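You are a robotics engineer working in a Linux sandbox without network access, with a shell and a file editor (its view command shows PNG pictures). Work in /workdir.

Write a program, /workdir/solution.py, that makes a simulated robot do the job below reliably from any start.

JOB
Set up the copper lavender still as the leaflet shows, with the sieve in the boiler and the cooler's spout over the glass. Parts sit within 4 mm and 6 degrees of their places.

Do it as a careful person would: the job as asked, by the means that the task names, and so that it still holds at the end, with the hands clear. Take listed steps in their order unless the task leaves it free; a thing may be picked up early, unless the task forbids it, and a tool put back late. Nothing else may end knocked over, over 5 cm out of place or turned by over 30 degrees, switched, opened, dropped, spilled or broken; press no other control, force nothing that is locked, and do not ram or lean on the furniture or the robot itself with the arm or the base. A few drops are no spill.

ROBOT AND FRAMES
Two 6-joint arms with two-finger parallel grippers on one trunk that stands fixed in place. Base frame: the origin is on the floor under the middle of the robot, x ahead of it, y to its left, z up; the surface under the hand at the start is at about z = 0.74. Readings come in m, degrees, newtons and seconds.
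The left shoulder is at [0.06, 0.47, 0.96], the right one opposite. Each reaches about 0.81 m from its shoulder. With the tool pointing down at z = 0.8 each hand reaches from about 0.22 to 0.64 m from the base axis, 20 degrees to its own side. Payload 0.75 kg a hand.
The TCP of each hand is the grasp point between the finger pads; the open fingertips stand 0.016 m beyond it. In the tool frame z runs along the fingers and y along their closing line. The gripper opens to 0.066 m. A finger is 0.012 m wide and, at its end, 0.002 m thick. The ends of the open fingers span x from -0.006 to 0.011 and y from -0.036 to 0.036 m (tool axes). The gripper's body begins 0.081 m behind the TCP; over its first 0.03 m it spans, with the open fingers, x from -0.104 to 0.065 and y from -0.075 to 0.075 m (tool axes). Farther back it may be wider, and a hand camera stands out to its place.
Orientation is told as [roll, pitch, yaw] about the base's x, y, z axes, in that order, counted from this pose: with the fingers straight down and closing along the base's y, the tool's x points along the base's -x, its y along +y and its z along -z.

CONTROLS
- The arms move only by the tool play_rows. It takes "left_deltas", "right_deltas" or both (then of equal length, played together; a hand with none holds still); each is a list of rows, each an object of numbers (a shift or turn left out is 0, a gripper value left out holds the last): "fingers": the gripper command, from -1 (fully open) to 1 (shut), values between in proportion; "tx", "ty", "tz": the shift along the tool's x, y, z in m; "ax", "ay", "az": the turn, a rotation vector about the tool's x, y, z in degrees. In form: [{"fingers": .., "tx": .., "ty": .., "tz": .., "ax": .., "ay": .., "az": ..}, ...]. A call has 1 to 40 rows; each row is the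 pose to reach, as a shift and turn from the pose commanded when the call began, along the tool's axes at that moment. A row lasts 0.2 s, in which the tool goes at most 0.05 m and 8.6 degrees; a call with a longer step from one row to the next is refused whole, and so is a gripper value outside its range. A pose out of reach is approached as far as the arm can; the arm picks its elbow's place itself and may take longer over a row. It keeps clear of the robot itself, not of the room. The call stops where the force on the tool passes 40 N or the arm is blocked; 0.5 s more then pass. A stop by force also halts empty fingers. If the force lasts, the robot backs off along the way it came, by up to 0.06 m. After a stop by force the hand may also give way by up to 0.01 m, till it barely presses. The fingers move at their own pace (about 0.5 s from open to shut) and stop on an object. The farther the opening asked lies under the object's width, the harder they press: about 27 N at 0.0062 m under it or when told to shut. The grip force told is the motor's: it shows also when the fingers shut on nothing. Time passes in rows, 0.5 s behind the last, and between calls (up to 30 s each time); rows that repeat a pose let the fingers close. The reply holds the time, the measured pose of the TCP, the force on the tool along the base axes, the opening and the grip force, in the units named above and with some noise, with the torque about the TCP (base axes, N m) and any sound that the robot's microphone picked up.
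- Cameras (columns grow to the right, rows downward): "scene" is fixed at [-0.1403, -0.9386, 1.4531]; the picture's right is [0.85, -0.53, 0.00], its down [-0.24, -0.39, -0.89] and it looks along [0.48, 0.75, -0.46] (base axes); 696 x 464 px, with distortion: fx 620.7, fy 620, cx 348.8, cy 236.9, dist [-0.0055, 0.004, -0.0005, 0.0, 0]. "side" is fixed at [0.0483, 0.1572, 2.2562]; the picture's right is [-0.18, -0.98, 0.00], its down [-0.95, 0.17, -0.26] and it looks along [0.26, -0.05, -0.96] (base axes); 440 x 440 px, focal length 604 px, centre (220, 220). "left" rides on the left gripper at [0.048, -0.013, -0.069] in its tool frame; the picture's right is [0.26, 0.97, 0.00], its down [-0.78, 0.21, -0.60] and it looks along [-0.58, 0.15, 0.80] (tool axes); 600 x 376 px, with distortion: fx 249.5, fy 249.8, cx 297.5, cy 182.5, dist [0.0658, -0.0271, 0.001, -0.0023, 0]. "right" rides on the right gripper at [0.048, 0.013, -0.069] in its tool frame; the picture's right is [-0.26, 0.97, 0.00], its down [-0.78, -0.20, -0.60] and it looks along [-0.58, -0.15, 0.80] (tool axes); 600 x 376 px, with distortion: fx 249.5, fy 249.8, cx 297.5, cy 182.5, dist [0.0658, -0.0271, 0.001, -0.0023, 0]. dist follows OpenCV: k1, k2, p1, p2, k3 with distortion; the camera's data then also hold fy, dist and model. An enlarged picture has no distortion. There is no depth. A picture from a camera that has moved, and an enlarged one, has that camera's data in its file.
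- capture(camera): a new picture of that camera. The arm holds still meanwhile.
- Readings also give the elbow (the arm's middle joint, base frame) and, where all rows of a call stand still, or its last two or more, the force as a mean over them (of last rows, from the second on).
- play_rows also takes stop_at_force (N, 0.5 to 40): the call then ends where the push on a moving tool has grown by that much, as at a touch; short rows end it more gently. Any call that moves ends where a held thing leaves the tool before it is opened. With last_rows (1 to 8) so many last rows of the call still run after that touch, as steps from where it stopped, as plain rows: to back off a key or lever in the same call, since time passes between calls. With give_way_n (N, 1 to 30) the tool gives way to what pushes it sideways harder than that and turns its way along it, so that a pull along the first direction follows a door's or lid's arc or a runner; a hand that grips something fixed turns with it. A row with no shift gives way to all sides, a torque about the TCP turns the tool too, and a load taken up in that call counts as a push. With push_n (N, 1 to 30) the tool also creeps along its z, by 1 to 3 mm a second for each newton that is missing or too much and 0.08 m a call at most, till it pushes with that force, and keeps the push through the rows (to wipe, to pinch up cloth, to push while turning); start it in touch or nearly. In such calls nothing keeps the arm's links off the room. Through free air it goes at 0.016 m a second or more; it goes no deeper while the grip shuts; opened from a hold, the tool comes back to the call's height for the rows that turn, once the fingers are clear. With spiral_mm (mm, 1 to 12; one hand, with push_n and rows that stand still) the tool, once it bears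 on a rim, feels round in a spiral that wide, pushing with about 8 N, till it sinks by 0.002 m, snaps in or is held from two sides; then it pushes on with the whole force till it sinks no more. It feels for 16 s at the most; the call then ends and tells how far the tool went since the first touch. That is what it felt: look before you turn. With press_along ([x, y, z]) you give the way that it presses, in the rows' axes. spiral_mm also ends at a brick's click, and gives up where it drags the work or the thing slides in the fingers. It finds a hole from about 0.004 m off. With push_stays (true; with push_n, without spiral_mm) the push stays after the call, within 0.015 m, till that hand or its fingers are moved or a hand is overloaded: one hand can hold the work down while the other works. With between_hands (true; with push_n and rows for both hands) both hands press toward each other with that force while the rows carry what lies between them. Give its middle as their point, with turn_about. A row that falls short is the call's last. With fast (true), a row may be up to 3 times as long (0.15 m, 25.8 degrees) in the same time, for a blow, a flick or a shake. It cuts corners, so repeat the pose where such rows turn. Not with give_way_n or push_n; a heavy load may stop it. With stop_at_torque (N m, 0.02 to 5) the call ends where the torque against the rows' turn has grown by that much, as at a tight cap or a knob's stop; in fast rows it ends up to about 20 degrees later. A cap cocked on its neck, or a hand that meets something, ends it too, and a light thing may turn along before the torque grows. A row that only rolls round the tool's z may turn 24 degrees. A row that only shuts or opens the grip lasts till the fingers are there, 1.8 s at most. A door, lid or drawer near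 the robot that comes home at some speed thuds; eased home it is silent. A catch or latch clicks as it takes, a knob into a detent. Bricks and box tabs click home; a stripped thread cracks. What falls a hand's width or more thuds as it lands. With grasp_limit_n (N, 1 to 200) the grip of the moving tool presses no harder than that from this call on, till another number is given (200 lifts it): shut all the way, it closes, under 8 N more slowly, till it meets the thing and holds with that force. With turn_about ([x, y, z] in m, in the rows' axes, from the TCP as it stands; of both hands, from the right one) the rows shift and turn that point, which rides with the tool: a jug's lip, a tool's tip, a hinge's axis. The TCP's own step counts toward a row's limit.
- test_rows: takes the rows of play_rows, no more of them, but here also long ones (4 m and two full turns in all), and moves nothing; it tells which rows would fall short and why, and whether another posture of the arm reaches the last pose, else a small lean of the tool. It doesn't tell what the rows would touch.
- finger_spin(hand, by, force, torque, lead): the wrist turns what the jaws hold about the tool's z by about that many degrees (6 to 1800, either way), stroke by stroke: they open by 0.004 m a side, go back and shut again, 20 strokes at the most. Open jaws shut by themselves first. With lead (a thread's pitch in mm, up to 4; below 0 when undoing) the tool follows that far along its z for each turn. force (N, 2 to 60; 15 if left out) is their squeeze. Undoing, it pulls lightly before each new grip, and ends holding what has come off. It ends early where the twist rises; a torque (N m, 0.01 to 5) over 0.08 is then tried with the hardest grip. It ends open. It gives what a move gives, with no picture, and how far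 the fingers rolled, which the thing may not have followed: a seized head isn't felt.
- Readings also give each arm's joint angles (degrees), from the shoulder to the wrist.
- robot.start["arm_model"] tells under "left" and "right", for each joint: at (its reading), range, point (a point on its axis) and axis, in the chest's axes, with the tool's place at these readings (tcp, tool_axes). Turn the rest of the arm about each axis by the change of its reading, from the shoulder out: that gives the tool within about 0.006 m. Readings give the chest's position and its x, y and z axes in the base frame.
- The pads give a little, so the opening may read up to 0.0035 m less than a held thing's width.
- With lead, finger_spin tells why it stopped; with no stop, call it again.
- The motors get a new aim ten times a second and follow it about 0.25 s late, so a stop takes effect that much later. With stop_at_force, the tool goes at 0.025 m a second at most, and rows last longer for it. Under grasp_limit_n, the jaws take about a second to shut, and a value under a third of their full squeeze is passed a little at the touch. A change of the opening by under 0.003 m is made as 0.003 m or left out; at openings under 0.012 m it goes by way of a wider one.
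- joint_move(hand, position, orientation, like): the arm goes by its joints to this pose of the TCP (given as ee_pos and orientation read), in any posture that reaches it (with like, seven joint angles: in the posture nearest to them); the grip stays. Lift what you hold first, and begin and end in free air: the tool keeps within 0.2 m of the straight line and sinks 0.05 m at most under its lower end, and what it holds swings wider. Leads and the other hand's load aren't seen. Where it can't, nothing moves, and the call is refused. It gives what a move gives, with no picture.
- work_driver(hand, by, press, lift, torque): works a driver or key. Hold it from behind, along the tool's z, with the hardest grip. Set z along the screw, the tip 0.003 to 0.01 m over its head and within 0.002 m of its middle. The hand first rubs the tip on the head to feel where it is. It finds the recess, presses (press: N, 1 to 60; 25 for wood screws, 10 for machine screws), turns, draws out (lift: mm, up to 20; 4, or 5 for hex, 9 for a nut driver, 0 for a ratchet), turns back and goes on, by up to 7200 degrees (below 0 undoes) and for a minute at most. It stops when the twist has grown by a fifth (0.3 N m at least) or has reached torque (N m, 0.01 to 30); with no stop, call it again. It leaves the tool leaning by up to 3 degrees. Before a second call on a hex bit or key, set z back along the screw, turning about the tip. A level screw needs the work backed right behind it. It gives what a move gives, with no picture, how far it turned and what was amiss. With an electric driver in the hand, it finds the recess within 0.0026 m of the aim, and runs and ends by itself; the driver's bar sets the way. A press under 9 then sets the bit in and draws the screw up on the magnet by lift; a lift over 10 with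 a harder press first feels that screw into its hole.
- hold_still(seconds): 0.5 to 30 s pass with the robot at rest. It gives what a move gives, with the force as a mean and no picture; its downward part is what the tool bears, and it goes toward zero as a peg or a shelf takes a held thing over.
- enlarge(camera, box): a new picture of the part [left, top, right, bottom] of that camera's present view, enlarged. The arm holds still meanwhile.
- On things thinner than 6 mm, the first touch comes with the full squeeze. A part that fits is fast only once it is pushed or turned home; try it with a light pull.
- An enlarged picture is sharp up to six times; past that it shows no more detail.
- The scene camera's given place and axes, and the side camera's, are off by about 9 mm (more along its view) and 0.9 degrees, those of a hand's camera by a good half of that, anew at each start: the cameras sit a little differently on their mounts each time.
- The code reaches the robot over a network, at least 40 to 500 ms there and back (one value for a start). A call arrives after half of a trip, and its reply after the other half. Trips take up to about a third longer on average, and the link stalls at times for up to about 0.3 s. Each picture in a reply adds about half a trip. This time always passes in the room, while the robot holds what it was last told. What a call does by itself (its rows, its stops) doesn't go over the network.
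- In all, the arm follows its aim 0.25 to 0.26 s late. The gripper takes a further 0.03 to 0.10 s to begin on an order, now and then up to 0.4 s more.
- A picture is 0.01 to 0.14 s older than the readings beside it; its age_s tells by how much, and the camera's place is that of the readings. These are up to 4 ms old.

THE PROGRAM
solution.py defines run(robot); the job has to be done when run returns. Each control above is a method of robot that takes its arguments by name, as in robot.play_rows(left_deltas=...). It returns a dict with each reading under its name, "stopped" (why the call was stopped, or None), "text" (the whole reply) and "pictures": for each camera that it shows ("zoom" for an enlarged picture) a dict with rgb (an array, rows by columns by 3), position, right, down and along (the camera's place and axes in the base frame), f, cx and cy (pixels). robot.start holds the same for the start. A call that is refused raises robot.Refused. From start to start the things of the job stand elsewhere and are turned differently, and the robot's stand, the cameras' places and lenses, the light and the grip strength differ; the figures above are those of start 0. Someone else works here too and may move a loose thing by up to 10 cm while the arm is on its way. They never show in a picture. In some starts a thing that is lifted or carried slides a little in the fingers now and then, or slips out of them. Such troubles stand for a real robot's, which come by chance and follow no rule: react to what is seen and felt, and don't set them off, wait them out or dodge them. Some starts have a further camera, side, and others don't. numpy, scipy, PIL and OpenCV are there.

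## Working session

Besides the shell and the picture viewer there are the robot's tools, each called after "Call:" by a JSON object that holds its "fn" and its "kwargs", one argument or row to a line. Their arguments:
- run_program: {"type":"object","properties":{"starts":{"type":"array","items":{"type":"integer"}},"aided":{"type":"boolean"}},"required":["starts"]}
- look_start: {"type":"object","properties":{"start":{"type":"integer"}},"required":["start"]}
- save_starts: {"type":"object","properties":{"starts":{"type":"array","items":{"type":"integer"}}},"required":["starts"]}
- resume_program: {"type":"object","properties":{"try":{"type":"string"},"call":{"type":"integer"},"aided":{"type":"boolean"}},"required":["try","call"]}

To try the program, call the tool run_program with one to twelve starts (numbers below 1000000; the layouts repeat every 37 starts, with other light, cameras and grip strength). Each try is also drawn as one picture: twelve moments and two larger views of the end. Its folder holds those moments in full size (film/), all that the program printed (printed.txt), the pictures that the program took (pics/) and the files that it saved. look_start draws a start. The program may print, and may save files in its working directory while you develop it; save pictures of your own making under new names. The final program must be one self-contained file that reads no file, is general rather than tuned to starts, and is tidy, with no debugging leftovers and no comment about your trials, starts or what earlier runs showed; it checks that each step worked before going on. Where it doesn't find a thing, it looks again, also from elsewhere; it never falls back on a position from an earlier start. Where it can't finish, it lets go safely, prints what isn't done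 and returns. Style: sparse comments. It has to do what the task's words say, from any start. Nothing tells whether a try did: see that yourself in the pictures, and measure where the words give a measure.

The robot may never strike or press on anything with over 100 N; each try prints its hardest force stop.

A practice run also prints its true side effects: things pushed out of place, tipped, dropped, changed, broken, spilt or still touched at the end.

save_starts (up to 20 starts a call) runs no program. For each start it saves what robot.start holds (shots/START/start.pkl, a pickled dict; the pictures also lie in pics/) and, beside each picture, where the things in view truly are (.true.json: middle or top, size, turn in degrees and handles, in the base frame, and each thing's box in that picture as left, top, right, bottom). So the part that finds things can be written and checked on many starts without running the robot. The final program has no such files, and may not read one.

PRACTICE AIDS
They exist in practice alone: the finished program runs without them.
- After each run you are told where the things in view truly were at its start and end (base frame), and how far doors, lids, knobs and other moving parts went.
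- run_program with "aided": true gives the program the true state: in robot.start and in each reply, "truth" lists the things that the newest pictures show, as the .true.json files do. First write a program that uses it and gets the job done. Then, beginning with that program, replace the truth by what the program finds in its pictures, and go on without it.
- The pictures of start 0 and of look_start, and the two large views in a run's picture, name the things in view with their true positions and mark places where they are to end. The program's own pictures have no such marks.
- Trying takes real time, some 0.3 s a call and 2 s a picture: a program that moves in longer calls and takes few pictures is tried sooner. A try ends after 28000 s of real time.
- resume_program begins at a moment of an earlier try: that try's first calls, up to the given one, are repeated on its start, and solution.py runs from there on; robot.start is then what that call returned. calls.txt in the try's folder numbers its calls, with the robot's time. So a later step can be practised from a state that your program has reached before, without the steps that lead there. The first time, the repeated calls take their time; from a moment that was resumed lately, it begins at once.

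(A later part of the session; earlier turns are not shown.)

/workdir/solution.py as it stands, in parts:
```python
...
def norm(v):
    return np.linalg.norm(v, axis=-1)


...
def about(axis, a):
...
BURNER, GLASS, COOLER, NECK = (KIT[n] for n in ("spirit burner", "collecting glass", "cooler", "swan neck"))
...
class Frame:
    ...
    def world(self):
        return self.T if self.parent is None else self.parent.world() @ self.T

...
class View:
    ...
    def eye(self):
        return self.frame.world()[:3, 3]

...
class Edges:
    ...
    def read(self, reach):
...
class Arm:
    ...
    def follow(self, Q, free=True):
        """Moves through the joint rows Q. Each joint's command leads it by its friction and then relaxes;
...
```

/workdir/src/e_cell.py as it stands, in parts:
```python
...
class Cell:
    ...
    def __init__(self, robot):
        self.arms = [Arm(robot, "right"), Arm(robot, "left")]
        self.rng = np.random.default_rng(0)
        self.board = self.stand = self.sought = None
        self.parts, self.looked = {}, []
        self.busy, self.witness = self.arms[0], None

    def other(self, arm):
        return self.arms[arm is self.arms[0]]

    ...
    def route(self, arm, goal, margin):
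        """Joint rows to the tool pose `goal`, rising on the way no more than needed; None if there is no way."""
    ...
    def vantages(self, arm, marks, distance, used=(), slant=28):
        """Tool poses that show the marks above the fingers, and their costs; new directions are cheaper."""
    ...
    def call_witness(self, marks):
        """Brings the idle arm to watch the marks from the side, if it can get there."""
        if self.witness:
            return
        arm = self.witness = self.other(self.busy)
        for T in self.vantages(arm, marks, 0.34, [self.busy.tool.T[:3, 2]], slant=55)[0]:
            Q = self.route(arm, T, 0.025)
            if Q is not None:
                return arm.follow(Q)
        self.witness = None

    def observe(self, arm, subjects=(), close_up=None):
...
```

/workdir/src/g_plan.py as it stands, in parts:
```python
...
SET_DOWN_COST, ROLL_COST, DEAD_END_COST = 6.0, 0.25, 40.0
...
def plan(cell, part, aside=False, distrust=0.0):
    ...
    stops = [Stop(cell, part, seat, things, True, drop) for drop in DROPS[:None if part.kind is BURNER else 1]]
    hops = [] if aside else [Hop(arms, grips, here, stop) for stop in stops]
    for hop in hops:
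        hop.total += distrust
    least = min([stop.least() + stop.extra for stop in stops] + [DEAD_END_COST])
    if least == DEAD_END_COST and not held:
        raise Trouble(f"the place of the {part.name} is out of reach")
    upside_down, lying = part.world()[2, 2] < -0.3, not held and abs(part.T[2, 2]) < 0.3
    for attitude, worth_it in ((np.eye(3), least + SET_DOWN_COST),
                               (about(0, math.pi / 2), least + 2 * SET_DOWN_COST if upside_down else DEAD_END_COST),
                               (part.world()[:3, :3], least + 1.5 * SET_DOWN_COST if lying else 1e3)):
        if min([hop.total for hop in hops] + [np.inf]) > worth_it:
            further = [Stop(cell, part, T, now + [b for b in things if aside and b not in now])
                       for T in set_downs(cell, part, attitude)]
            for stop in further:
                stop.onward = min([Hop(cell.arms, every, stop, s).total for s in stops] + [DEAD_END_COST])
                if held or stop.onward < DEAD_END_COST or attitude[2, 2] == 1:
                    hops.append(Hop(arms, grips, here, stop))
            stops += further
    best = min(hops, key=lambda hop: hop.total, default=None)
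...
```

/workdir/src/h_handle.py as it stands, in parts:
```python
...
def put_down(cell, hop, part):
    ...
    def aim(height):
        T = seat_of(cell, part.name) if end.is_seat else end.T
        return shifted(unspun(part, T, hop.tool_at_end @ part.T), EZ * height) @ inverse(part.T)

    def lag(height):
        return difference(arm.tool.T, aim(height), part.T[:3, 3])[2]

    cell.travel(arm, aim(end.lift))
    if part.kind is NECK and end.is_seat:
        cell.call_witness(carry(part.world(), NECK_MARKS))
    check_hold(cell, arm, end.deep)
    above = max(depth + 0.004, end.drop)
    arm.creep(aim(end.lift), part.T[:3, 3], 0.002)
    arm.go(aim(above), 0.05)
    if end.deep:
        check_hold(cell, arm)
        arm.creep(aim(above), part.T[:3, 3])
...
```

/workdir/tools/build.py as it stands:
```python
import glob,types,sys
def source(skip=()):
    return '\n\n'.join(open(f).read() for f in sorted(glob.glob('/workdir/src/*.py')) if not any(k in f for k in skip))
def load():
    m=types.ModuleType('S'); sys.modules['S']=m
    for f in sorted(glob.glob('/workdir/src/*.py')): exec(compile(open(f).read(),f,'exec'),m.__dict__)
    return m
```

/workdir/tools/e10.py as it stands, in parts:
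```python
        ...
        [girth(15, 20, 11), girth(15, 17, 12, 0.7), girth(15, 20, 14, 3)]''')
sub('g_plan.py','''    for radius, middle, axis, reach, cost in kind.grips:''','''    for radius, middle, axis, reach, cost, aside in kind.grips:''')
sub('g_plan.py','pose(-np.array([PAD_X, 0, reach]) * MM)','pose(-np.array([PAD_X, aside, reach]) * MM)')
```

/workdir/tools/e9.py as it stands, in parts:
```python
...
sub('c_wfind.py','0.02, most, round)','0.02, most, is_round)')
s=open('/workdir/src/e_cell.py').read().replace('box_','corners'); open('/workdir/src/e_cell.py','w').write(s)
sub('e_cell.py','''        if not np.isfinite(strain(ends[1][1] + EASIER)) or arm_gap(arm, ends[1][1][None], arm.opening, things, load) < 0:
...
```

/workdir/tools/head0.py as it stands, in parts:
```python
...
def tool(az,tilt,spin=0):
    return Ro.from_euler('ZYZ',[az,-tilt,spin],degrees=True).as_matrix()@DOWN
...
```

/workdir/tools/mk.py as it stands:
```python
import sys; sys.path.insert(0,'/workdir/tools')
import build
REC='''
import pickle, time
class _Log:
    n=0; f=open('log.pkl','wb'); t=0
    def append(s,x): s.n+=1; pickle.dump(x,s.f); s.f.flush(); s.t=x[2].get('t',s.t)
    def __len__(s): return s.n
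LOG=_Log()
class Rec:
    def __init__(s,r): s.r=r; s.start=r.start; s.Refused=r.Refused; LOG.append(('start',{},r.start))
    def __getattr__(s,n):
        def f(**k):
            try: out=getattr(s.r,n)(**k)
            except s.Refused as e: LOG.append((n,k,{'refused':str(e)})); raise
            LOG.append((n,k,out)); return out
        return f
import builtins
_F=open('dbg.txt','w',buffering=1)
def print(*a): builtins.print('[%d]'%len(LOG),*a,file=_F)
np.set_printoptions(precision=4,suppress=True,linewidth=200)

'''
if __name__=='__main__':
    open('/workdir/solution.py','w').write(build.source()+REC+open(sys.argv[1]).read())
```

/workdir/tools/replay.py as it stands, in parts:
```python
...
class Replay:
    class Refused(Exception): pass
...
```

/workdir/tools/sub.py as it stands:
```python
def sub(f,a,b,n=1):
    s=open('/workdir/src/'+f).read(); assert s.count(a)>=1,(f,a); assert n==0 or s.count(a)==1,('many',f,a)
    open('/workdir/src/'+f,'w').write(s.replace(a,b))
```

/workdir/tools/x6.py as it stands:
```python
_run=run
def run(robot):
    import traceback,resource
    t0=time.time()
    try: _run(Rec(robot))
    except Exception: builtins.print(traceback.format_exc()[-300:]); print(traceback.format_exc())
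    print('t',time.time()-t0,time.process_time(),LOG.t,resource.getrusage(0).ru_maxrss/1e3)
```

```bash
cd /workdir/tools; export OMP_NUM_THREADS=1 OPENBLAS_NUM_THREADS=1; python - <<'E'
from sub import sub
sub('e_cell.py','''        if self.witness:
            return
        arm = self.witness = self.other(self.busy)
        for T in self.vantages(arm, marks, 0.34, [self.busy.tool.T[:3, 2]], slant=55)[0]:
            Q = self.route(arm, T, 0.025)
            if Q is not None:
                return arm.follow(Q)
        self.witness = None
''','''        if self.witness and norm(marks.mean(0) - self.watched) < 0.08:
            return
        arm = self.other(self.busy)
        before, self.witness, self.watched = self.witness, arm, marks.mean(0)
        for T in self.vantages(arm, marks, 0.34, [self.busy.tool.T[:3, 2]], slant=55)[0]:
            Q = self.route(arm, T, 0.025)
            if Q is not None:
                return arm.follow(Q)
        self.witness = before
''')
sub('e_cell.py','''self.busy, self.witness = self.arms[0], None''','''self.busy, self.witness, self.watched = self.arms[0], None, None''')
sub('h_handle.py','''    if part.kind is NECK and end.is_seat:''','''    if part.kind is NECK and end.T[2, 2] > 0.9:''')
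sub('g_plan.py','''    for attitude, worth_it in ((np.eye(3), least + SET_DOWN_COST),
                               (about(0, math.pi / 2), least + 2 * SET_DOWN_COST if upside_down else DEAD_END_COST),
                               (part.world()[:3, :3], least + 1.5 * SET_DOWN_COST if lying else 1e3)):
''','''    options = [(np.eye(3), least + SET_DOWN_COST)]
    options += [(about(0, side * math.pi / 2), least + 2 * SET_DOWN_COST if upside_down else DEAD_END_COST)
                for side in ((1,) if part.kind.round else (1, -1))]
    options += [(part.world()[:3, :3], least + 1.5 * SET_DOWN_COST if lying else 1e3)]
    for attitude, worth_it in options:
''')
E
cat > mkres.py <<'E'
import sys,subprocess
r,s,n=map(int,sys.argv[1:4])
open('/tmp/xres.py','w').write(open('/workdir/tools/x6.py').read().replace('Rec(robot)','Rec(Resumed(robot))')+f'''
class Resumed:
    def __init__(s,r):
        s.r=r; s.Refused=r.Refused; s.f=open('/workdir/runs/{r:03d}_start{s}/log.pkl','rb'); s.start=pickle.load(s.f)[2]; s.i=0
    def __getattr__(s,n):
        def f(**k):
            if s.i>={n}: return getattr(s.r,n)(**k)
            s.i+=1; m,kk,out=pickle.load(s.f); assert m==n,(s.i,m,n)
            if 'refused' in out: raise s.Refused(out['refused'])
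            return out
        return f
''')
subprocess.run([sys.executable,'/workdir/tools/mk.py','/tmp/xres.py'])
E
python mkres.py 23 302 485; tail -12 ../solution.py
```

```text
    print('t',time.time()-t0,time.process_time(),LOG.t,resource.getrusage(0).ru_maxrss/1e3)

class Resumed:
    def __init__(s,r):
        s.r=r; s.Refused=r.Refused; s.f=open('/workdir/runs/023_start302/log.pkl','rb'); s.start=pickle.load(s.f)[2]; s.i=0
    def __getattr__(s,n):
        def f(**k):
            if s.i>=485: return getattr(s.r,n)(**k)
            s.i+=1; m,kk,out=pickle.load(s.f); assert m==n,(s.i,m,n)
            if 'refused' in out: raise s.Refused(out['refused'])
            return out
        return f
```

Call:
{"fn": "resume_program", "kwargs": {
  "try": "023_start302",
  "call": 485
}}

```text
start 302: the program ran to its end; ended at 1041 s after 136 calls; force stops 0; side effects: none; picture: runs/024_start302/film.png
truly, at the start (base frame, m): spirit burner middle [0.351, 0.021, 0.757], turned 106.0 degrees; boiler middle [0.647, 0.305, 0.784], turned -138.0 degrees; sieve middle [0.347, 0.096, 0.757], turned 69.0 degrees; column middle [0.393, 0.329, 0.769], turned -20.0 degrees; onion head middle [0.534, 0.266, 0.782], turned -105.0 degrees; cooler middle [0.646, -0.226, 0.788], turned -96.0 degrees; cooling coil middle [0.523, -0.207, 0.799], turned -78.0 degrees; swan neck middle [0.597, -0.31, 0.802], turned 180.0 degrees; thermometer middle [0.339, -0.082, 0.753], turned 138.0 degrees; collecting glass middle [0.359, -0.333, 0.764], turned -156.0 degrees; still stand middle [0.56, -0.02, 0.795], turned -90.0 degrees; lavender still board middle [0.55, -0.02, 0.772], turned -90.0 degrees
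truly, at the end (base frame, m): spirit burner middle [0.579, 0.044, 0.785], turned 158.0 degrees; boiler middle [0.578, 0.045, 0.846], turned -155.0 degrees; sieve middle [0.579, 0.043, 0.881], turned 124.0 degrees; column middle [0.578, 0.045, 0.893], turned 51.0 degrees; onion head middle [0.578, 0.044, 0.938], turned -80.0 degrees; cooler middle [0.565, -0.091, 0.868], turned -89.0 degrees; cooling coil middle [0.577, -0.091, 0.883], turned -71.0 degrees; swan neck middle [0.578, -0.024, 0.966], turned -90.0 degrees; thermometer middle [0.578, 0.014, 1.013], turned 159.0 degrees; collecting glass middle [0.521, -0.09, 0.792], turned 156.0 degrees
truly, parts that move: brown carton back top flap turns from 90 (shut) to 0 (open) degrees: 0 at the start, 0 to 0 on the way, 0 at the end; brown carton front top flap turns from 90 (shut) to 0 (open) degrees: 0 at the start, 0 to 0 on the way, 0 at the end; brown carton left top flap turns from 90 (shut) to 0 (open) degrees: 0 at the start, 0 to 0 on the way, 0 at the end
```

```bash
cd /workdir; awk -F'[][]' '$2>=486' runs/024_start302/dbg.txt | grep -v "observe\|misfit" | cut -c1-230 | head -50
```

```text
[486] found swan neck 0.49 [ 0.56  -0.418  0.753] tilt 84 [0.6 0.8 0.1] 
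[486] ===== swan neck  786.4
[486] plan swan neck  right set down [ 0.52 -0.32  0.75] tilt 0 cost 20.8 width 12 tilts 8u 81u drop 0.0 [65. 48.] [ 69. -44.]
[498] closed swan neck 0.0107 32.9 [-1.2 -0.2 -1.3 -0.   0.3  0. ]
[507] witness [-0.  -0.8  0.5  0.2 -0.   0. ] | board 0.76/278 | stand 0.45/47 | thermome 0.00/0 | spirit b 0.00/0 | collecti 0.00/0 | boiler 0.00/0 | sieve 0.00/0 | column 0.00/0 | onion he 0.00/0 | cooler 0.55/216 | cooling  0.4
[513] witness [-0.1 -0.4  0.9 -0.1 -0.1  0. ] | board 0.75/267 | stand 0.46/39 | thermome 0.00/0 | spirit b 0.00/0 | collecti 0.00/0 | boiler 0.00/0 | sieve 0.00/0 | column 0.00/0 | onion he 0.00/0 | cooler 0.56/204 | cooling  0.4
[520] witness [ 0.1 -0.3  1.  -0.1 -0.1 -0. ] | board 0.75/280 | stand 0.43/36 | thermome 0.00/0 | spirit b 0.00/0 | collecti 0.00/0 | boiler 0.00/0 | sieve 0.00/0 | column 0.00/0 | onion he 0.00/0 | cooler 0.56/195 | cooling  0.5
[520] down swan neck 0.0 [ 0.9  0.   0.5  0.1 -0.1  0.1]
[520] let go swan neck [ 0.9  0.   0.5  0.1 -0.1  0.1]
[530] found swan neck 0.67 [ 0.59  -0.325  0.802] tilt 0 [-0. -0.  1.] 
[530] ===== swan neck  886.6
[530] plan swan neck  right seat cost 4.1 width 12 tilts 45u 46u drop 0.0 [64. 46.] [ 52. -48.]
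[542] closed swan neck 0.0107 32.3 [-0.3  0.4 -0.5  0.2  0.1 -0. ]
[551] witness [ 0.6  0.   0.9  0.1  0.1 -0. ] | board 0.68/124 | stand 0.48/40 | thermome 0.00/0 | spirit b 0.00/0 | collecti 0.00/0 | boiler 0.83/11 | sieve 0.00/0 | column 0.42/98 | onion he 0.57/288 | cooler 0.52/290 | cooling 
[557] witness [ 0.8  0.3  0.6 -0.1 -0.2  0.2] | board 0.68/126 | stand 0.48/54 | thermome 0.00/0 | spirit b 0.00/0 | collecti 0.00/0 | boiler 0.84/14 | sieve 0.00/0 | column 0.46/100 | onion he 0.56/262 | cooler 0.52/299 | cooling
[563] witness [ 0.1 -0.   0.2 -0.1  0.   0. ] | board 0.69/122 | stand 0.47/65 | thermome 0.00/0 | spirit b 0.00/0 | collecti 0.00/0 | boiler 0.82/17 | sieve 0.00/0 | column 0.43/121 | onion he 0.54/257 | cooler 0.55/299 | cooling
[563] down swan neck 0.0 [ 0.5 -0.3  0.1  0.1  0.3  0.1]
[563] let go swan neck [ 0.5 -0.3  0.1  0.1  0.3  0.1]
[570] witness [-0.1  0.   0.3 -0.  -0.  -0. ] | board 0.69/126 | stand 0.49/66 | thermome 0.00/0 | spirit b 0.00/0 | collecti 0.00/0 | boiler 0.81/20 | sieve 0.00/0 | column 0.45/121 | onion he 0.57/253 | cooler 0.53/306 | cooling
[577] found thermometer 0.39 [ 0.333 -0.095  0.753] tilt 0 [ 0. -0.  1.] 
[577] ===== thermometer  958.5
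[577] plan thermometer  left seat cost 2.3 width 30 tilts 55u 55u drop 0.0 [ 90. 133.] [53. 39.]
[590] closed thermometer 0.0285 30.7 [ 0.8  1.2 -1.   0.3  0.2  0.1]
[606] down thermometer 0.0 [ 0.5 -0.7 -0.1 -0.6 -0.3  0.2]
[606] let go thermometer [ 0.5 -0.7 -0.1 -0.6 -0.3  0.2]
[622] The still is set up.
[622] t 344.9083263874054 110.932695571 1041.3 266.208
```

```bash
cd /workdir/tools; python mk.py x6.py; cp -r ../src ../bak/src_024; rm -f ../runs/0{04,05,10,11,14}_*/log.pkl; df -h /workdir | tail -1
```

```text
/dev/vda        252G  5.2G   76G   7% /
```

Call:
{"fn": "run_program", "kwargs": {
  "starts": [407,408,409,410,411,412,413,414,415,416,417,418]
}}

```text
start 407: the program ran to its end; ended at 677 s after 453 calls; force stops 0; side effects: none; picture: runs/025_start407/film.png
truly, at the start (base frame, m): spirit burner middle [0.444, 0.043, 0.769], turned -78.0 degrees; boiler middle [0.645, 0.255, 0.784], turned -90.0 degrees; sieve middle [0.363, 0.164, 0.757], turned -142.0 degrees; column middle [0.64, 0.16, 0.775], turned 109.0 degrees; onion head middle [0.532, 0.291, 0.782], turned 179.0 degrees; cooler middle [0.647, -0.21, 0.788], turned -90.0 degrees; cooling coil middle [0.562, -0.248, 0.799], turned 35.0 degrees; swan neck middle [0.598, -0.31, 0.802], turned -180.0 degrees; thermometer middle [0.443, -0.141, 0.765], turned -46.0 degrees; collecting glass middle [0.47, -0.296, 0.776], turned -168.0 degrees; still stand middle [0.56, -0.02, 0.795], turned -90.0 degrees; lavender still board middle [0.55, -0.02, 0.772], turned -90.0 degrees
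truly, at the end (base frame, m): spirit burner middle [0.578, 0.045, 0.785], turned -65.0 degrees; boiler middle [0.579, 0.044, 0.846], turned -110.0 degrees; sieve middle [0.579, 0.043, 0.881], turned -67.0 degrees; column middle [0.579, 0.045, 0.893], turned 94.0 degrees; onion head middle [0.579, 0.045, 0.938], turned -169.0 degrees; cooler middle [0.566, -0.091, 0.868], turned -88.0 degrees; cooling coil middle [0.58, -0.091, 0.883], turned 39.0 degrees; swan neck middle [0.58, -0.022, 0.966], turned -90.0 degrees; thermometer middle [0.581, 0.016, 1.013], turned 2.0 degrees; collecting glass middle [0.52, -0.089, 0.792], turned -156.0 degrees
truly, parts that move: brown carton front top flap turns from 90 (shut) to 0 (open) degrees: 0 at the start, 0 to 0 on the way, 0 at the end; brown carton left top flap turns from 90 (shut) to 0 (open) degrees: 0 at the start, 0 to 0 on the way, 0 at the end; brown carton back top flap turns from 90 (shut) to 0 (open) degrees: 0 at the start, 0 to 0 on the way, 0 at the end

start 408: the program ran to its end; ended at 682 s after 457 calls; force stops 0; side effects: none; picture: runs/025_start408/film.png
truly, at the start (base frame, m): spirit burner middle [0.379, 0.056, 0.765], turned 66.0 degrees; boiler middle [0.645, 0.205, 0.784], turned -90.0 degrees; sieve middle [0.401, -0.033, 0.769], turned 10.0 degrees; column middle [0.574, 0.115, 0.775], turned -84.0 degrees; onion head middle [0.528, 0.246, 0.782], turned -58.0 degrees; cooler middle [0.568, -0.27, 0.788], turned -36.0 degrees; cooling coil middle [0.683, -0.159, 0.799], turned 146.0 degrees; swan neck middle [0.597, -0.36, 0.802], turned 180.0 degrees; thermometer middle [0.386, -0.343, 0.753], turned -115.0 degrees; collecting glass middle [0.34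, -0.248, 0.764], turned 97.0 degrees; still stand middle [0.56, -0.07, 0.795], turned -90.0 degrees; lavender still board middle [0.55, -0.07, 0.772], turned -90.0 degrees
truly, at the end (base frame, m): spirit burner middle [0.578, -0.006, 0.785], turned -16.0 degrees; boiler middle [0.579, -0.005, 0.846], turned -90.0 degrees; sieve middle [0.58, -0.006, 0.881], turned -34.0 degrees; column middle [0.579, -0.007, 0.893], turned -116.0 degrees; onion head middle [0.579, -0.006, 0.938], turned -22.0 degrees; cooler middle [0.564, -0.14, 0.868], turned -91.0 degrees; cooling coil middle [0.578, -0.139, 0.883], turned 178.0 degrees; swan neck middle [0.579, -0.072, 0.966], turned -90.0 degrees; thermometer middle [0.579, -0.034, 1.013], turned -37.0 degrees; collecting glass middle [0.521, -0.139, 0.792], turned 87.0 degrees
truly, parts that move: brown carton back top flap turns from 90 (shut) to 0 (open) degrees: 0 at the start, 0 to 0 on the way, 0 at the end; brown carton front top flap turns from 90 (shut) to 0 (open) degrees: 0 at the start, 0 to 0 on the way, 0 at the end; brown carton left top flap turns from 90 (shut) to 0 (open) degrees: 0 at the start, 0 to 0 on the way, 0 at the end

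start 409: the program ran to its end; ended at 691 s after 465 calls; force stops 0; side effects: none; picture: runs/025_start409/film.png
truly, at the start (base frame, m): spirit burner middle [0.395, -0.065, 0.769], turned 28.0 degrees; boiler middle [0.624, 0.34, 0.779], turned -23.0 degrees; sieve middle [0.407, 0.037, 0.769], turned 93.0 degrees; column middle [0.405, 0.378, 0.768], turned 1.0 degrees; onion head middle [0.522, 0.403, 0.764], turned -71.0 degrees; cooler middle [0.647, -0.21, 0.788], turned -90.0 degrees; cooling coil middle [0.545, -0.21, 0.799], turned -90.0 degrees; swan neck middle [0.598, -0.31, 0.802], turned -180.0 degrees; thermometer middle [0.337, -0.159, 0.753], turned 83.0 degrees; collecting glass middle [0.462, -0.255, 0.776], turned 102.0 degrees; still stand middle [0.56, -0.02, 0.795], turned -90.0 degrees; lavender still board middle [0.55, -0.02, 0.772], turned -90.0 degrees
truly, at the end (base frame, m): spirit burner middle [0.577, 0.046, 0.785], turned 45.0 degrees; boiler middle [0.579, 0.044, 0.846], turned -77.0 degrees; sieve middle [0.579, 0.043, 0.881], turned 79.0 degrees; column middle [0.579, 0.044, 0.893], turned -40.0 degrees; onion head middle [0.579, 0.045, 0.938], turned -8.0 degrees; cooler middle [0.564, -0.09, 0.868], turned -90.0 degrees; cooling coil middle [0.578, -0.089, 0.883], turned -89.0 degrees; swan neck middle [0.579, -0.021, 0.966], turned -90.0 degrees; thermometer middle [0.578, 0.016, 1.013], turned 106.0 degrees; collecting glass middle [0.52, -0.091, 0.792], turned 113.0 degrees
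truly, parts that move: brown carton back top flap turns from 90 (shut) to 0 (open) degrees: 0 at the start, 0 to 0 on the way, 0 at the end; brown carton left top flap turns from 90 (shut) to 0 (open) degrees: 0 at the start, 0 to 0 on the way, 0 at the end

start 410: the program ran to its end; ended at 626 s after 170 calls; force stops 0; side effects: none; picture: runs/025_start410/film.png
truly, at the start (base frame, m): spirit burner middle [0.363, -0.041, 0.757], turned 42.0 degrees; boiler middle [0.655, 0.123, 0.784], turned -32.0 degrees; sieve middle [0.377, 0.072, 0.765], turned 111.0 degrees; column middle [0.534, 0.073, 0.775], turned 101.0 degrees; onion head middle [0.519, 0.304, 0.765], turned -141.0 degrees; cooler middle [0.614, -0.332, 0.788], turned -178.0 degrees; cooling coil middle [0.539, -0.321, 0.799], turned -80.0 degrees; swan neck middle [0.598, -0.41, 0.802], turned -180.0 degrees; thermometer middle [0.4, -0.228, 0.765], turned -136.0 degrees; collecting glass middle [0.399, -0.142, 0.776], turned 55.0 degrees; still stand middle [0.56, -0.12, 0.795], turned -90.0 degrees; lavender still board middle [0.55, -0.12, 0.772], turned -90.0 degrees
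truly, at the end (base frame, m): spirit burner middle [0.584, -0.073, 0.783], turned 30.0 degrees; boiler middle [0.655, 0.123, 0.784], turned -32.0 degrees; sieve middle [0.377, 0.072, 0.765], turned 111.0 degrees; column middle [0.534, 0.073, 0.775], turned 101.0 degrees; onion head middle [0.519, 0.304, 0.765], turned -141.0 degrees; cooler middle [0.614, -0.332, 0.788], turned -178.0 degrees; cooling coil middle [0.539, -0.321, 0.799], turned -80.0 degrees; swan neck middle [0.598, -0.41, 0.802], turned -180.0 degrees; thermometer middle [0.4, -0.228, 0.765], turned -136.0 degrees; collecting glass middle [0.399, -0.142, 0.776], turned 55.0 degrees

start 411: the program ran to its end; ended at 994 s after 574 calls; force stops 0; side effects: none; picture: runs/025_start411/film.png
truly, at the start (base frame, m): spirit burner middle [0.516, 0.182, 0.769], turned 22.0 degrees; boiler middle [0.652, 0.335, 0.78], turned 156.0 degrees; sieve middle [0.452, 0.3, 0.769], turned 88.0 degrees; column middle [0.671, 0.168, 0.775], turned 155.0 degrees; onion head middle [0.53, 0.255, 0.782], turned -90.0 degrees; cooler middle [0.631, -0.22, 0.788], turned 124.0 degrees; cooling coil middle [0.525, -0.234, 0.799], turned 40.0 degrees; swan neck middle [0.597, -0.31, 0.802], turned 180.0 degrees; thermometer middle [0.451, -0.101, 0.765], turned 131.0 degrees; collecting glass middle [0.347, -0.252, 0.758], turned 92.0 degrees; still stand middle [0.56, -0.02, 0.795], turned -90.0 degrees; lavender still board middle [0.55, -0.02, 0.772], turned -90.0 degrees
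truly, at the end (base frame, m): spirit burner middle [0.578, 0.044, 0.785], turned 48.0 degrees; boiler middle [0.579, 0.044, 0.846], turned 115.0 degrees; sieve middle [0.579, 0.044, 0.881], turned 117.0 degrees; column middle [0.579, 0.044, 0.893], turned 147.0 degrees; onion head middle [0.579, 0.044, 0.938], turned -61.0 degrees; cooler middle [0.566, -0.09, 0.868], turned -91.0 degrees; cooling coil middle [0.58, -0.09, 0.883], turned 31.0 degrees; swan neck middle [0.58, -0.023, 0.966], turned -89.0 degrees; thermometer middle [0.579, 0.015, 1.013], turned -171.0 degrees; collecting glass middle [0.521, -0.09, 0.792], turned -64.0 degrees
truly, parts that move: brown carton back top flap turns from 90 (shut) to 0 (open) degrees: 0 at the start, 0 to 0 on the way, 0 at the end

start 412: the program ran to its end; ended at 927 s after 595 calls; force stops 0; side effects: none; picture: runs/025_start412/film.png
truly, at the start (base frame, m): spirit burner middle [0.343, 0.248, 0.757], turned -131.0 degrees; boiler middle [0.634, 0.297, 0.784], turned 81.0 degrees; sieve middle [0.367, 0.144, 0.757], turned -105.0 degrees; column middle [0.59, 0.163, 0.775], turned -90.0 degrees; onion head middle [0.524, 0.294, 0.782], turned 25.0 degrees; cooler middle [0.661, -0.242, 0.788], turned 170.0 degrees; cooling coil middle [0.545, -0.21, 0.799], turned -90.0 degrees; swan neck middle [0.597, -0.31, 0.802], turned 180.0 degrees; thermometer middle [0.44, -0.201, 0.765], turned 55.0 degrees; collecting glass middle [0.353, -0.232, 0.764], turned -106.0 degrees; still stand middle [0.56, -0.02, 0.795], turned -90.0 degrees; lavender still board middle [0.55, -0.02, 0.772], turned -90.0 degrees
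truly, at the end (base frame, m): spirit burner middle [0.578, 0.044, 0.785], turned -70.0 degrees; boiler middle [0.579, 0.044, 0.846], turned 53.0 degrees; sieve middle [0.579, 0.045, 0.881], turned -146.0 degrees; column middle [0.58, 0.045, 0.893], turned -124.0 degrees; onion head middle [0.58, 0.045, 0.938], turned 48.0 degrees; cooler middle [0.566, -0.09, 0.868], turned -89.0 degrees; cooling coil middle [0.58, -0.089, 0.883], turned -83.0 degrees; swan neck middle [0.58, -0.021, 0.966], turned -90.0 degrees; thermometer middle [0.58, 0.016, 1.013], turned 109.0 degrees; collecting glass middle [0.52, -0.089, 0.792], turned -110.0 degrees
truly, parts that move: brown carton front top flap turns from 90 (shut) to 0 (open) degrees: 0 at the start, 0 to 0 on the way, 0 at the end; brown carton back top flap turns from 90 (shut) to 0 (open) degrees: 0 at the start, 0 to 0 on the way, 0 at the end; brown carton left top flap turns from 90 (shut) to 0 (open) degrees: 0 at the start, 0 to 0 on the way, 0 at the end

start 413: the program ran to its end; ended at 844 s after 481 calls; force stops 0; side effects: none; picture: runs/025_start413/film.png
truly, at the start (base frame, m): spirit burner middle [0.351, 0.021, 0.757], turned 106.0 degrees; boiler middle [0.647, 0.305, 0.784], turned -138.0 degrees; sieve middle [0.347, 0.096, 0.757], turned 69.0 degrees; column middle [0.393, 0.329, 0.769], turned -20.0 degrees; onion head middle [0.534, 0.266, 0.782], turned -105.0 degrees; cooler middle [0.646, -0.226, 0.788], turned -96.0 degrees; cooling coil middle [0.523, -0.207, 0.799], turned -78.0 degrees; swan neck middle [0.597, -0.31, 0.802], turned 180.0 degrees; thermometer middle [0.339, -0.082, 0.753], turned 138.0 degrees; collecting glass middle [0.359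, -0.333, 0.764], turned -156.0 degrees; still stand middle [0.56, -0.02, 0.795], turned -90.0 degrees; lavender still board middle [0.55, -0.02, 0.772], turned -90.0 degrees
truly, at the end (base frame, m): spirit burner middle [0.578, 0.045, 0.785], turned 116.0 degrees; boiler middle [0.578, 0.044, 0.846], turned -159.0 degrees; sieve middle [0.579, 0.044, 0.881], turned 124.0 degrees; column middle [0.578, 0.044, 0.893], turned 59.0 degrees; onion head middle [0.579, 0.044, 0.938], turned -92.0 degrees; cooler middle [0.566, -0.09, 0.868], turned -91.0 degrees; cooling coil middle [0.58, -0.09, 0.883], turned -96.0 degrees; swan neck middle [0.579, -0.023, 0.966], turned -90.0 degrees; thermometer middle [0.578, 0.014, 1.013], turned 180.0 degrees; collecting glass middle [0.521, -0.09, 0.792], turned -91.0 degrees
truly, parts that move: brown carton back top flap turns from 90 (shut) to 0 (open) degrees: 0 at the start, 0 to 0 on the way, 0 at the end; brown carton front top flap turns from 90 (shut) to 0 (open) degrees: 0 at the start, 0 to 0 on the way, 0 at the end; brown carton left top flap turns from 90 (shut) to 0 (open) degrees: 0 at the start, 0 to 0 on the way, 0 at the end

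start 414: the program ran to its end; ended at 854 s after 506 calls; force stops 0; side effects: none; picture: runs/025_start414/film.png
truly, at the start (base frame, m): spirit burner middle [0.442, 0.011, 0.769], turned 1.0 degrees; boiler middle [0.656, 0.305, 0.784], turned -60.0 degrees; sieve middle [0.401, 0.222, 0.769], turned 150.0 degrees; column middle [0.59, 0.163, 0.775], turned -90.0 degrees; onion head middle [0.542, 0.268, 0.782], turned -4.0 degrees; cooler middle [0.547, -0.423, 0.768], turned 174.0 degrees; cooling coil middle [0.569, -0.252, 0.799], turned -167.0 degrees; swan neck middle [0.597, -0.31, 0.802], turned 180.0 degrees; thermometer middle [0.422, -0.348, 0.765], turned -75.0 degrees; collecting glass middle [0.33, -0.144, 0.757], turned 93.0 degrees; still stand middle [0.56, -0.02, 0.795], turned -90.0 degrees; lavender still board middle [0.55, -0.02, 0.772], turned -90.0 degrees
truly, at the end (base frame, m): spirit burner middle [0.579, 0.045, 0.785], turned 9.0 degrees; boiler middle [0.579, 0.045, 0.846], turned -86.0 degrees; sieve middle [0.58, 0.043, 0.881], turned -172.0 degrees; column middle [0.579, 0.044, 0.893], turned -94.0 degrees; onion head middle [0.579, 0.044, 0.938], turned 17.0 degrees; cooler middle [0.566, -0.09, 0.868], turned -89.0 degrees; cooling coil middle [0.58, -0.09, 0.883], turned -168.0 degrees; swan neck middle [0.58, -0.022, 0.966], turned -90.0 degrees; thermometer middle [0.581, 0.016, 1.013], turned -132.0 degrees; collecting glass middle [0.52, -0.09, 0.792], turned -128.0 degrees
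truly, parts that move: brown carton back top flap turns from 90 (shut) to 0 (open) degrees: 0 at the start, 0 to 0 on the way, 0 at the end; brown carton front top flap turns from 90 (shut) to 0 (open) degrees: 0 at the start, 0 to 0 on the way, 0 at the end; brown carton left top flap turns from 90 (shut) to 0 (open) degrees: 0 at the start, 0 to 0 on the way, 0 at the end

start 415: the program ran to its end; ended at 1048 s after 498 calls; force stops 0; side effects: none; picture: runs/025_start415/film.png
truly, at the start (base frame, m): spirit burner middle [0.368, 0.011, 0.757], turned -69.0 degrees; boiler middle [0.664, 0.243, 0.784], turned -90.0 degrees; sieve middle [0.336, 0.091, 0.757], turned 151.0 degrees; column middle [0.547, 0.183, 0.775], turned -95.0 degrees; onion head middle [0.541, 0.273, 0.782], turned -32.0 degrees; cooler middle [0.629, -0.222, 0.788], turned 94.0 degrees; cooling coil middle [0.548, -0.231, 0.799], turned 71.0 degrees; swan neck middle [0.597, -0.31, 0.802], turned 180.0 degrees; thermometer middle [0.445, -0.148, 0.765], turned -154.0 degrees; collecting glass middle [0.418, 0.099, 0.776], turned -85.0 degrees; still stand middle [0.56, -0.02, 0.795], turned -90.0 degrees; lavender still board middle [0.55, -0.02, 0.772], turned -90.0 degrees
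truly, at the end (base frame, m): spirit burner middle [0.579, 0.044, 0.785], turned -44.0 degrees; boiler middle [0.579, 0.044, 0.846], turned -105.0 degrees; sieve middle [0.58, 0.043, 0.881], turned -154.0 degrees; column middle [0.58, 0.044, 0.893], turned -129.0 degrees; onion head middle [0.58, 0.044, 0.938], turned -2.0 degrees; cooler middle [0.566, -0.09, 0.868], turned -91.0 degrees; cooling coil middle [0.579, -0.09, 0.883], turned 57.0 degrees; swan neck middle [0.579, -0.023, 0.966], turned -90.0 degrees; thermometer middle [0.58, 0.015, 1.013], turned -95.0 degrees; collecting glass middle [0.52, -0.091, 0.792], turned -136.0 degrees
truly, parts that move: brown carton left top flap turns from 90 (shut) to 0 (open) degrees: 0 at the start, 0 to 0 on the way, 0 at the end; brown carton front top flap turns from 90 (shut) to 0 (open) degrees: 0 at the start, 0 to 0 on the way, 0 at the end; brown carton back top flap turns from 90 (shut) to 0 (open) degrees: 0 at the start, 0 to 0 on the way, 0 at the end

start 416: the program ran to its end; ended at 934 s after 545 calls; force stops 0; side effects: none; picture: runs/025_start416/film.png
truly, at the start (base frame, m): spirit burner middle [0.415, 0.01, 0.769], turned 80.0 degrees; boiler middle [0.658, 0.355, 0.784], turned 1.0 degrees; sieve middle [0.423, 0.199, 0.769], turned 133.0 degrees; column middle [0.624, 0.264, 0.775], turned -88.0 degrees; onion head middle [0.531, 0.409, 0.782], turned 59.0 degrees; cooler middle [0.631, -0.11, 0.788], turned 20.0 degrees; cooling coil middle [0.425, -0.25, 0.799], turned 60.0 degrees; swan neck middle [0.598, -0.21, 0.802], turned -180.0 degrees; thermometer middle [0.448, -0.148, 0.765], turned -166.0 degrees; collecting glass middle [0.336, 0.076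, 0.757], turned 91.0 degrees; still stand middle [0.56, 0.08, 0.795], turned -90.0 degrees; lavender still board middle [0.55, 0.08, 0.772], turned -90.0 degrees
truly, at the end (base frame, m): spirit burner middle [0.579, 0.145, 0.785], turned 102.0 degrees; boiler middle [0.578, 0.145, 0.846], turned -23.0 degrees; sieve middle [0.578, 0.144, 0.881], turned 137.0 degrees; column middle [0.578, 0.145, 0.893], turned -97.0 degrees; onion head middle [0.578, 0.145, 0.938], turned 26.0 degrees; cooler middle [0.565, 0.011, 0.868], turned -92.0 degrees; cooling coil middle [0.579, 0.012, 0.883], turned 28.0 degrees; swan neck middle [0.579, 0.079, 0.966], turned -90.0 degrees; thermometer middle [0.579, 0.116, 1.013], turned -132.0 degrees; collecting glass middle [0.52, 0.011, 0.792], turned -136.0 degrees
truly, parts that move: brown carton front top flap turns from 90 (shut) to 0 (open) degrees: 0 at the start, 0 to 0 on the way, 0 at the end; brown carton left top flap turns from 90 (shut) to 0 (open) degrees: 0 at the start, 0 to 0 on the way, 0 at the end; brown carton back top flap turns from 90 (shut) to 0 (open) degrees: 0 at the start, 0 to 0 on the way, 0 at the end

start 417: the program ran to its end; ended at 760 s after 494 calls; force stops 0; side effects: none; picture: runs/025_start417/film.png
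truly, at the start (base frame, m): spirit burner middle [0.441, 0.046, 0.769], turned 78.0 degrees; boiler middle [0.656, 0.318, 0.784], turned -77.0 degrees; sieve middle [0.445, 0.236, 0.769], turned -147.0 degrees; column middle [0.539, 0.163, 0.775], turned -68.0 degrees; onion head middle [0.54, 0.295, 0.782], turned -116.0 degrees; cooler middle [0.647, -0.21, 0.788], turned -90.0 degrees; cooling coil middle [0.565, -0.239, 0.799], turned 145.0 degrees; swan neck middle [0.597, -0.31, 0.802], turned 180.0 degrees; thermometer middle [0.483, -0.308, 0.765], turned 36.0 degrees; collecting glass middle [0.345, 0.058, 0.764], turned -170.0 degrees; still stand middle [0.56, -0.02, 0.795], turned -90.0 degrees; lavender still board middle [0.55, -0.02, 0.772], turned -90.0 degrees
truly, at the end (base frame, m): spirit burner middle [0.579, 0.045, 0.785], turned 80.0 degrees; boiler middle [0.579, 0.045, 0.846], turned -103.0 degrees; sieve middle [0.58, 0.044, 0.881], turned 165.0 degrees; column middle [0.58, 0.044, 0.893], turned -72.0 degrees; onion head middle [0.58, 0.045, 0.938], turned -92.0 degrees; cooler middle [0.566, -0.09, 0.868], turned -89.0 degrees; cooling coil middle [0.58, -0.09, 0.883], turned 148.0 degrees; swan neck middle [0.581, -0.022, 0.966], turned -90.0 degrees; thermometer middle [0.582, 0.016, 1.013], turned 87.0 degrees; collecting glass middle [0.521, -0.089, 0.792], turned 159.0 degrees
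truly, parts that move: brown carton back top flap turns from 90 (shut) to 0 (open) degrees: 0 at the start, 0 to 0 on the way, 0 at the end; brown carton front top flap turns from 90 (shut) to 0 (open) degrees: 0 at the start, 0 to 0 on the way, 0 at the end; brown carton left top flap turns from 90 (shut) to 0 (open) degrees: 0 at the start, 0 to 0 on the way, 0 at the end

start 418: the program ran to its end; ended at 1251 s after 666 calls; force stops 0; side effects: none; picture: runs/025_start418/film.png
truly, at the start (base frame, m): spirit burner middle [0.396, 0.171, 0.769], turned 127.0 degrees; boiler middle [0.667, 0.234, 0.784], turned 6.0 degrees; sieve middle [0.368, 0.024, 0.763], turned -124.0 degrees; column middle [0.541, 0.226, 0.775], turned -26.0 degrees; onion head middle [0.439, 0.341, 0.776], turned 178.0 degrees; cooler middle [0.64, -0.226, 0.788], turned 66.0 degrees; cooling coil middle [0.521, -0.21, 0.799], turned -94.0 degrees; swan neck middle [0.597, -0.31, 0.802], turned 180.0 degrees; thermometer middle [0.342, -0.108, 0.753], turned 131.0 degrees; collecting glass middle [0.362, -0.257, 0.764], turned 117.0 degrees; still stand middle [0.56, -0.02, 0.795], turned -90.0 degrees; lavender still board middle [0.55, -0.02, 0.772], turned -90.0 degrees
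truly, at the end (base frame, m): spirit burner middle [0.579, 0.044, 0.785], turned 113.0 degrees; boiler middle [0.578, 0.044, 0.846], turned -18.0 degrees; sieve middle [0.577, 0.044, 0.881], turned -64.0 degrees; column middle [0.577, 0.045, 0.893], turned -16.0 degrees; onion head middle [0.577, 0.044, 0.938], turned 83.0 degrees; cooler middle [0.564, -0.09, 0.868], turned -89.0 degrees; cooling coil middle [0.577, -0.089, 0.883], turned -117.0 degrees; swan neck middle [0.597, -0.318, 0.787], turned 167.0 degrees; thermometer middle [0.342, -0.108, 0.753], turned 131.0 degrees; collecting glass middle [0.521, -0.09, 0.792], turned 115.0 degrees
truly, parts that move: brown carton left top flap turns from 90 (shut) to 0 (open) degrees: 0 at the start, 0 to 0 on the way, 0 at the end; brown carton front top flap turns from 90 (shut) to 0 (open) degrees: 0 at the start, 0 to 0 on the way, 0 at the end; brown carton back top flap turns from 90 (shut) to 0 (open) degrees: 0 at the start, 0 to 0 on the way, 0 at the end
```

```bash
cd /workdir; grep -v "observe\|unpropped" runs/025_start410/dbg.txt | sed -n '16,44p' | cut -c1-170; echo; grep -v "observe\|unpropped\|witness" runs/025_start418/dbg.txt | awk -F'[][]' '$2>=480' | head -32 | cut -c1-170
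```

```text
[55] found spirit burner 0.51 [ 0.363 -0.041  0.757] tilt 0 [-0. -0.  1.] 
[55] ===== spirit burner  92.3
[55] plan spirit burner  right seat cost 5.7 width 5 tilts 25u 25u drop 0.0 [ 99. -20.] [47. -5.]
[67] closed spirit burner 0.0034 32.7 [-0.7 -0.3 -0.1 -0.1  0.3 -0.2]
[71] the right arm stopped: stopped in row 17 (right hand): the held thing left the tool; the commanded pose is now the measured one
[79] found spirit burner 0.59 [ 0.585 -0.066  0.783] tilt 137 [ 0.4 -0.6 -0.7] 
[79] misfit spirit burner [  6.7 -17.7  -1.6 112.3  79.1   0. ] False
[79] ===== spirit burner  139.7
[79] no grip brings the spirit burner to its place
[86] found spirit burner 0.56 [ 0.585 -0.066  0.783] tilt 137 [ 0.4 -0.6 -0.7] 
[86] misfit spirit burner [  6.7 -17.6  -1.6 112.1  79.4   0. ] False
[86] ===== spirit burner  176.4
[86] no grip brings the spirit burner to its place
[93] found spirit burner 0.61 [ 0.585 -0.066  0.783] tilt 137 [ 0.4 -0.6 -0.7] 
[93] misfit spirit burner [  6.7 -17.7  -1.6 112.7  78.7   0. ] False
[93] ===== spirit burner  213.8
[93] no grip brings the spirit burner to its place
[100] found spirit burner 0.56 [ 0.585 -0.066  0.783] tilt 137 [ 0.4 -0.6 -0.7] 
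[100] misfit spirit burner [  6.7 -17.6  -1.6 112.1  79.4   0. ] False
[100] ===== spirit burner  251.3
[100] no grip brings the spirit burner to its place
[107] found spirit burner 0.59 [ 0.585 -0.066  0.783] tilt 137 [ 0.4 -0.6 -0.7] 
[107] misfit spirit burner [  6.7 -17.6  -1.6 112.8  78.5   0. ] False
[107] ===== spirit burner  286.4
[107] no grip brings the spirit burner to its place
[114] found spirit burner 0.54 [ 0.585 -0.066  0.783] tilt 137 [ 0.4 -0.6 -0.7] 
[114] misfit spirit burner [  6.7 -17.6  -1.6 112.2  79.3   0. ] False
[114] ===== spirit burner  323.2
[114] no grip brings the spirit burner to its place

[491] closed cooler 0.0511 22.6 [-0.1  0.3 -0.3  0.  -0.1  0. ]
[495] the right arm stopped: stopped in row 12 (right hand): the held thing left the tool; the commanded pose is now the measured one
[525] not found: cooler
[537] found cooler 0.62 [ 0.475 -0.508  0.776] tilt 0 [0. 0. 1.] 
[543] found cooler 0.63 [ 0.475 -0.507  0.776] tilt 0 [ 0. -0.  1.] 
[543] ===== cooler  986.1
[543] plan cooler  right seat cost 0.8 width 52 tilts 60u 60u drop 0.0 [  81. -146.] [  86. -105.]
[556] closed cooler 0.0516 22.2 [-0.2  0.1 -0.3  0.1 -0.  -0. ]
[572] down cooler 0.0 [ 0.1 -0.3  0.3 -0.5  0.5  0.1]
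[572] let go cooler [ 0.1 -0.3  0.3 -0.5  0.5  0.1]
[581] found cooler 0.73 [ 0.591 -0.095  0.868] tilt 0 [-0.  0.  1.] 
[581] misfit cooler [ 0.7  0.4  0.2 -0.1 -0.1 -0.6] True
[587] found cooling coil 0.53 [ 0.546 -0.217  0.799] tilt 0 [-0. -0.  1.] 
[587] ===== cooling coil  1057.7
[587] plan cooling coil  right seat cost 0.7 width 22 tilts 60o 60o drop 0.0 [72. 58.] [60. 86.]
[600] closed cooling coil 0.0209 22.1 [-0.9  0.2 -0.2  0.   0.1 -0.1]
[614] down cooling coil 0.05600000000000001 [ 0.7 -2.  -5.7 -0.5  0.3 -0.1]
[617] down cooling coil 0.031000000000000007 [ 1.1 -2.6 -3.6 -1.  -0.2 -0.1]
[620] down cooling coil 0.0 [-2.   2.  -0.3  0.5  1.8  0. ]
[620] let go cooling coil [-2.   2.  -0.3  0.5  1.8  0. ]
[625] misfit cooling coil [-0.4  0.2 -0.2 -1.1  0.1 -0. ] True
[631] found swan neck 0.41 [ 0.641 -0.444  0.747] tilt 93 [ 0.1  1.  -0.1] 
[631] ===== swan neck  1118.8
[631] plan swan neck  right set down [ 0.55 -0.32  0.75] tilt 0 cost 37.3 width 12 tilts 3o 90o drop 0.0 [  64. -166.] [ 65. 136.]
[647] closed swan neck 0.011 22.2 [-2.7 -4.3 -3.3 -0.1  0.9  0.3]
[650] the swan neck has shifted in the fingers
[651] plan swan neck held right set down [ 0.55 -0.32  0.75] tilt 0 cost 25.3 width 12 tilts 6u 89o drop 0.0 [  50. -166.] [ 68. 136.]
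[659] rival 18.0 0.52 > 0.38 [ 0.5  1.1 -6.6  0.4  8.8  0.2]
[659] the swan neck has shifted in the fingers
[660] no grip brings the swan neck to its place
[660] no grip brings the swan neck to its place
[660] no grip brings the swan neck to its place
```

```bash
cd /workdir; ls; ls runs | tail -20; wc -l src/*.py; ls runs/025_start418 runs/025_start410
```

```text
__pycache__
bak
pics
runs
shots
solution.py
src
start0
tools
view
023_start310
023_start313
023_start317
023_start320
023_start322
023_start326
023_start329
024_start302
025_start407
025_start408
025_start409
025_start410
025_start411
025_start412
025_start413
025_start414
025_start415
025_start416
025_start417
025_start418
   333 src/a_geom.py
   167 src/b_shapes.py
   263 src/c_vision.py
   137 src/c_wfind.py
   292 src/d_arm.py
   259 src/e_cell.py
   225 src/f_locate.py
   230 src/g_plan.py
   203 src/h_handle.py
   136 src/i_job.py
  2245 total
runs/025_start410:
calls.txt
dbg.txt
film
film.png
log.pkl
pics
printed.txt
solution.py

runs/025_start418:
calls.txt
dbg.txt
film
film.png
log.pkl
pics
printed.txt
solution.py
```

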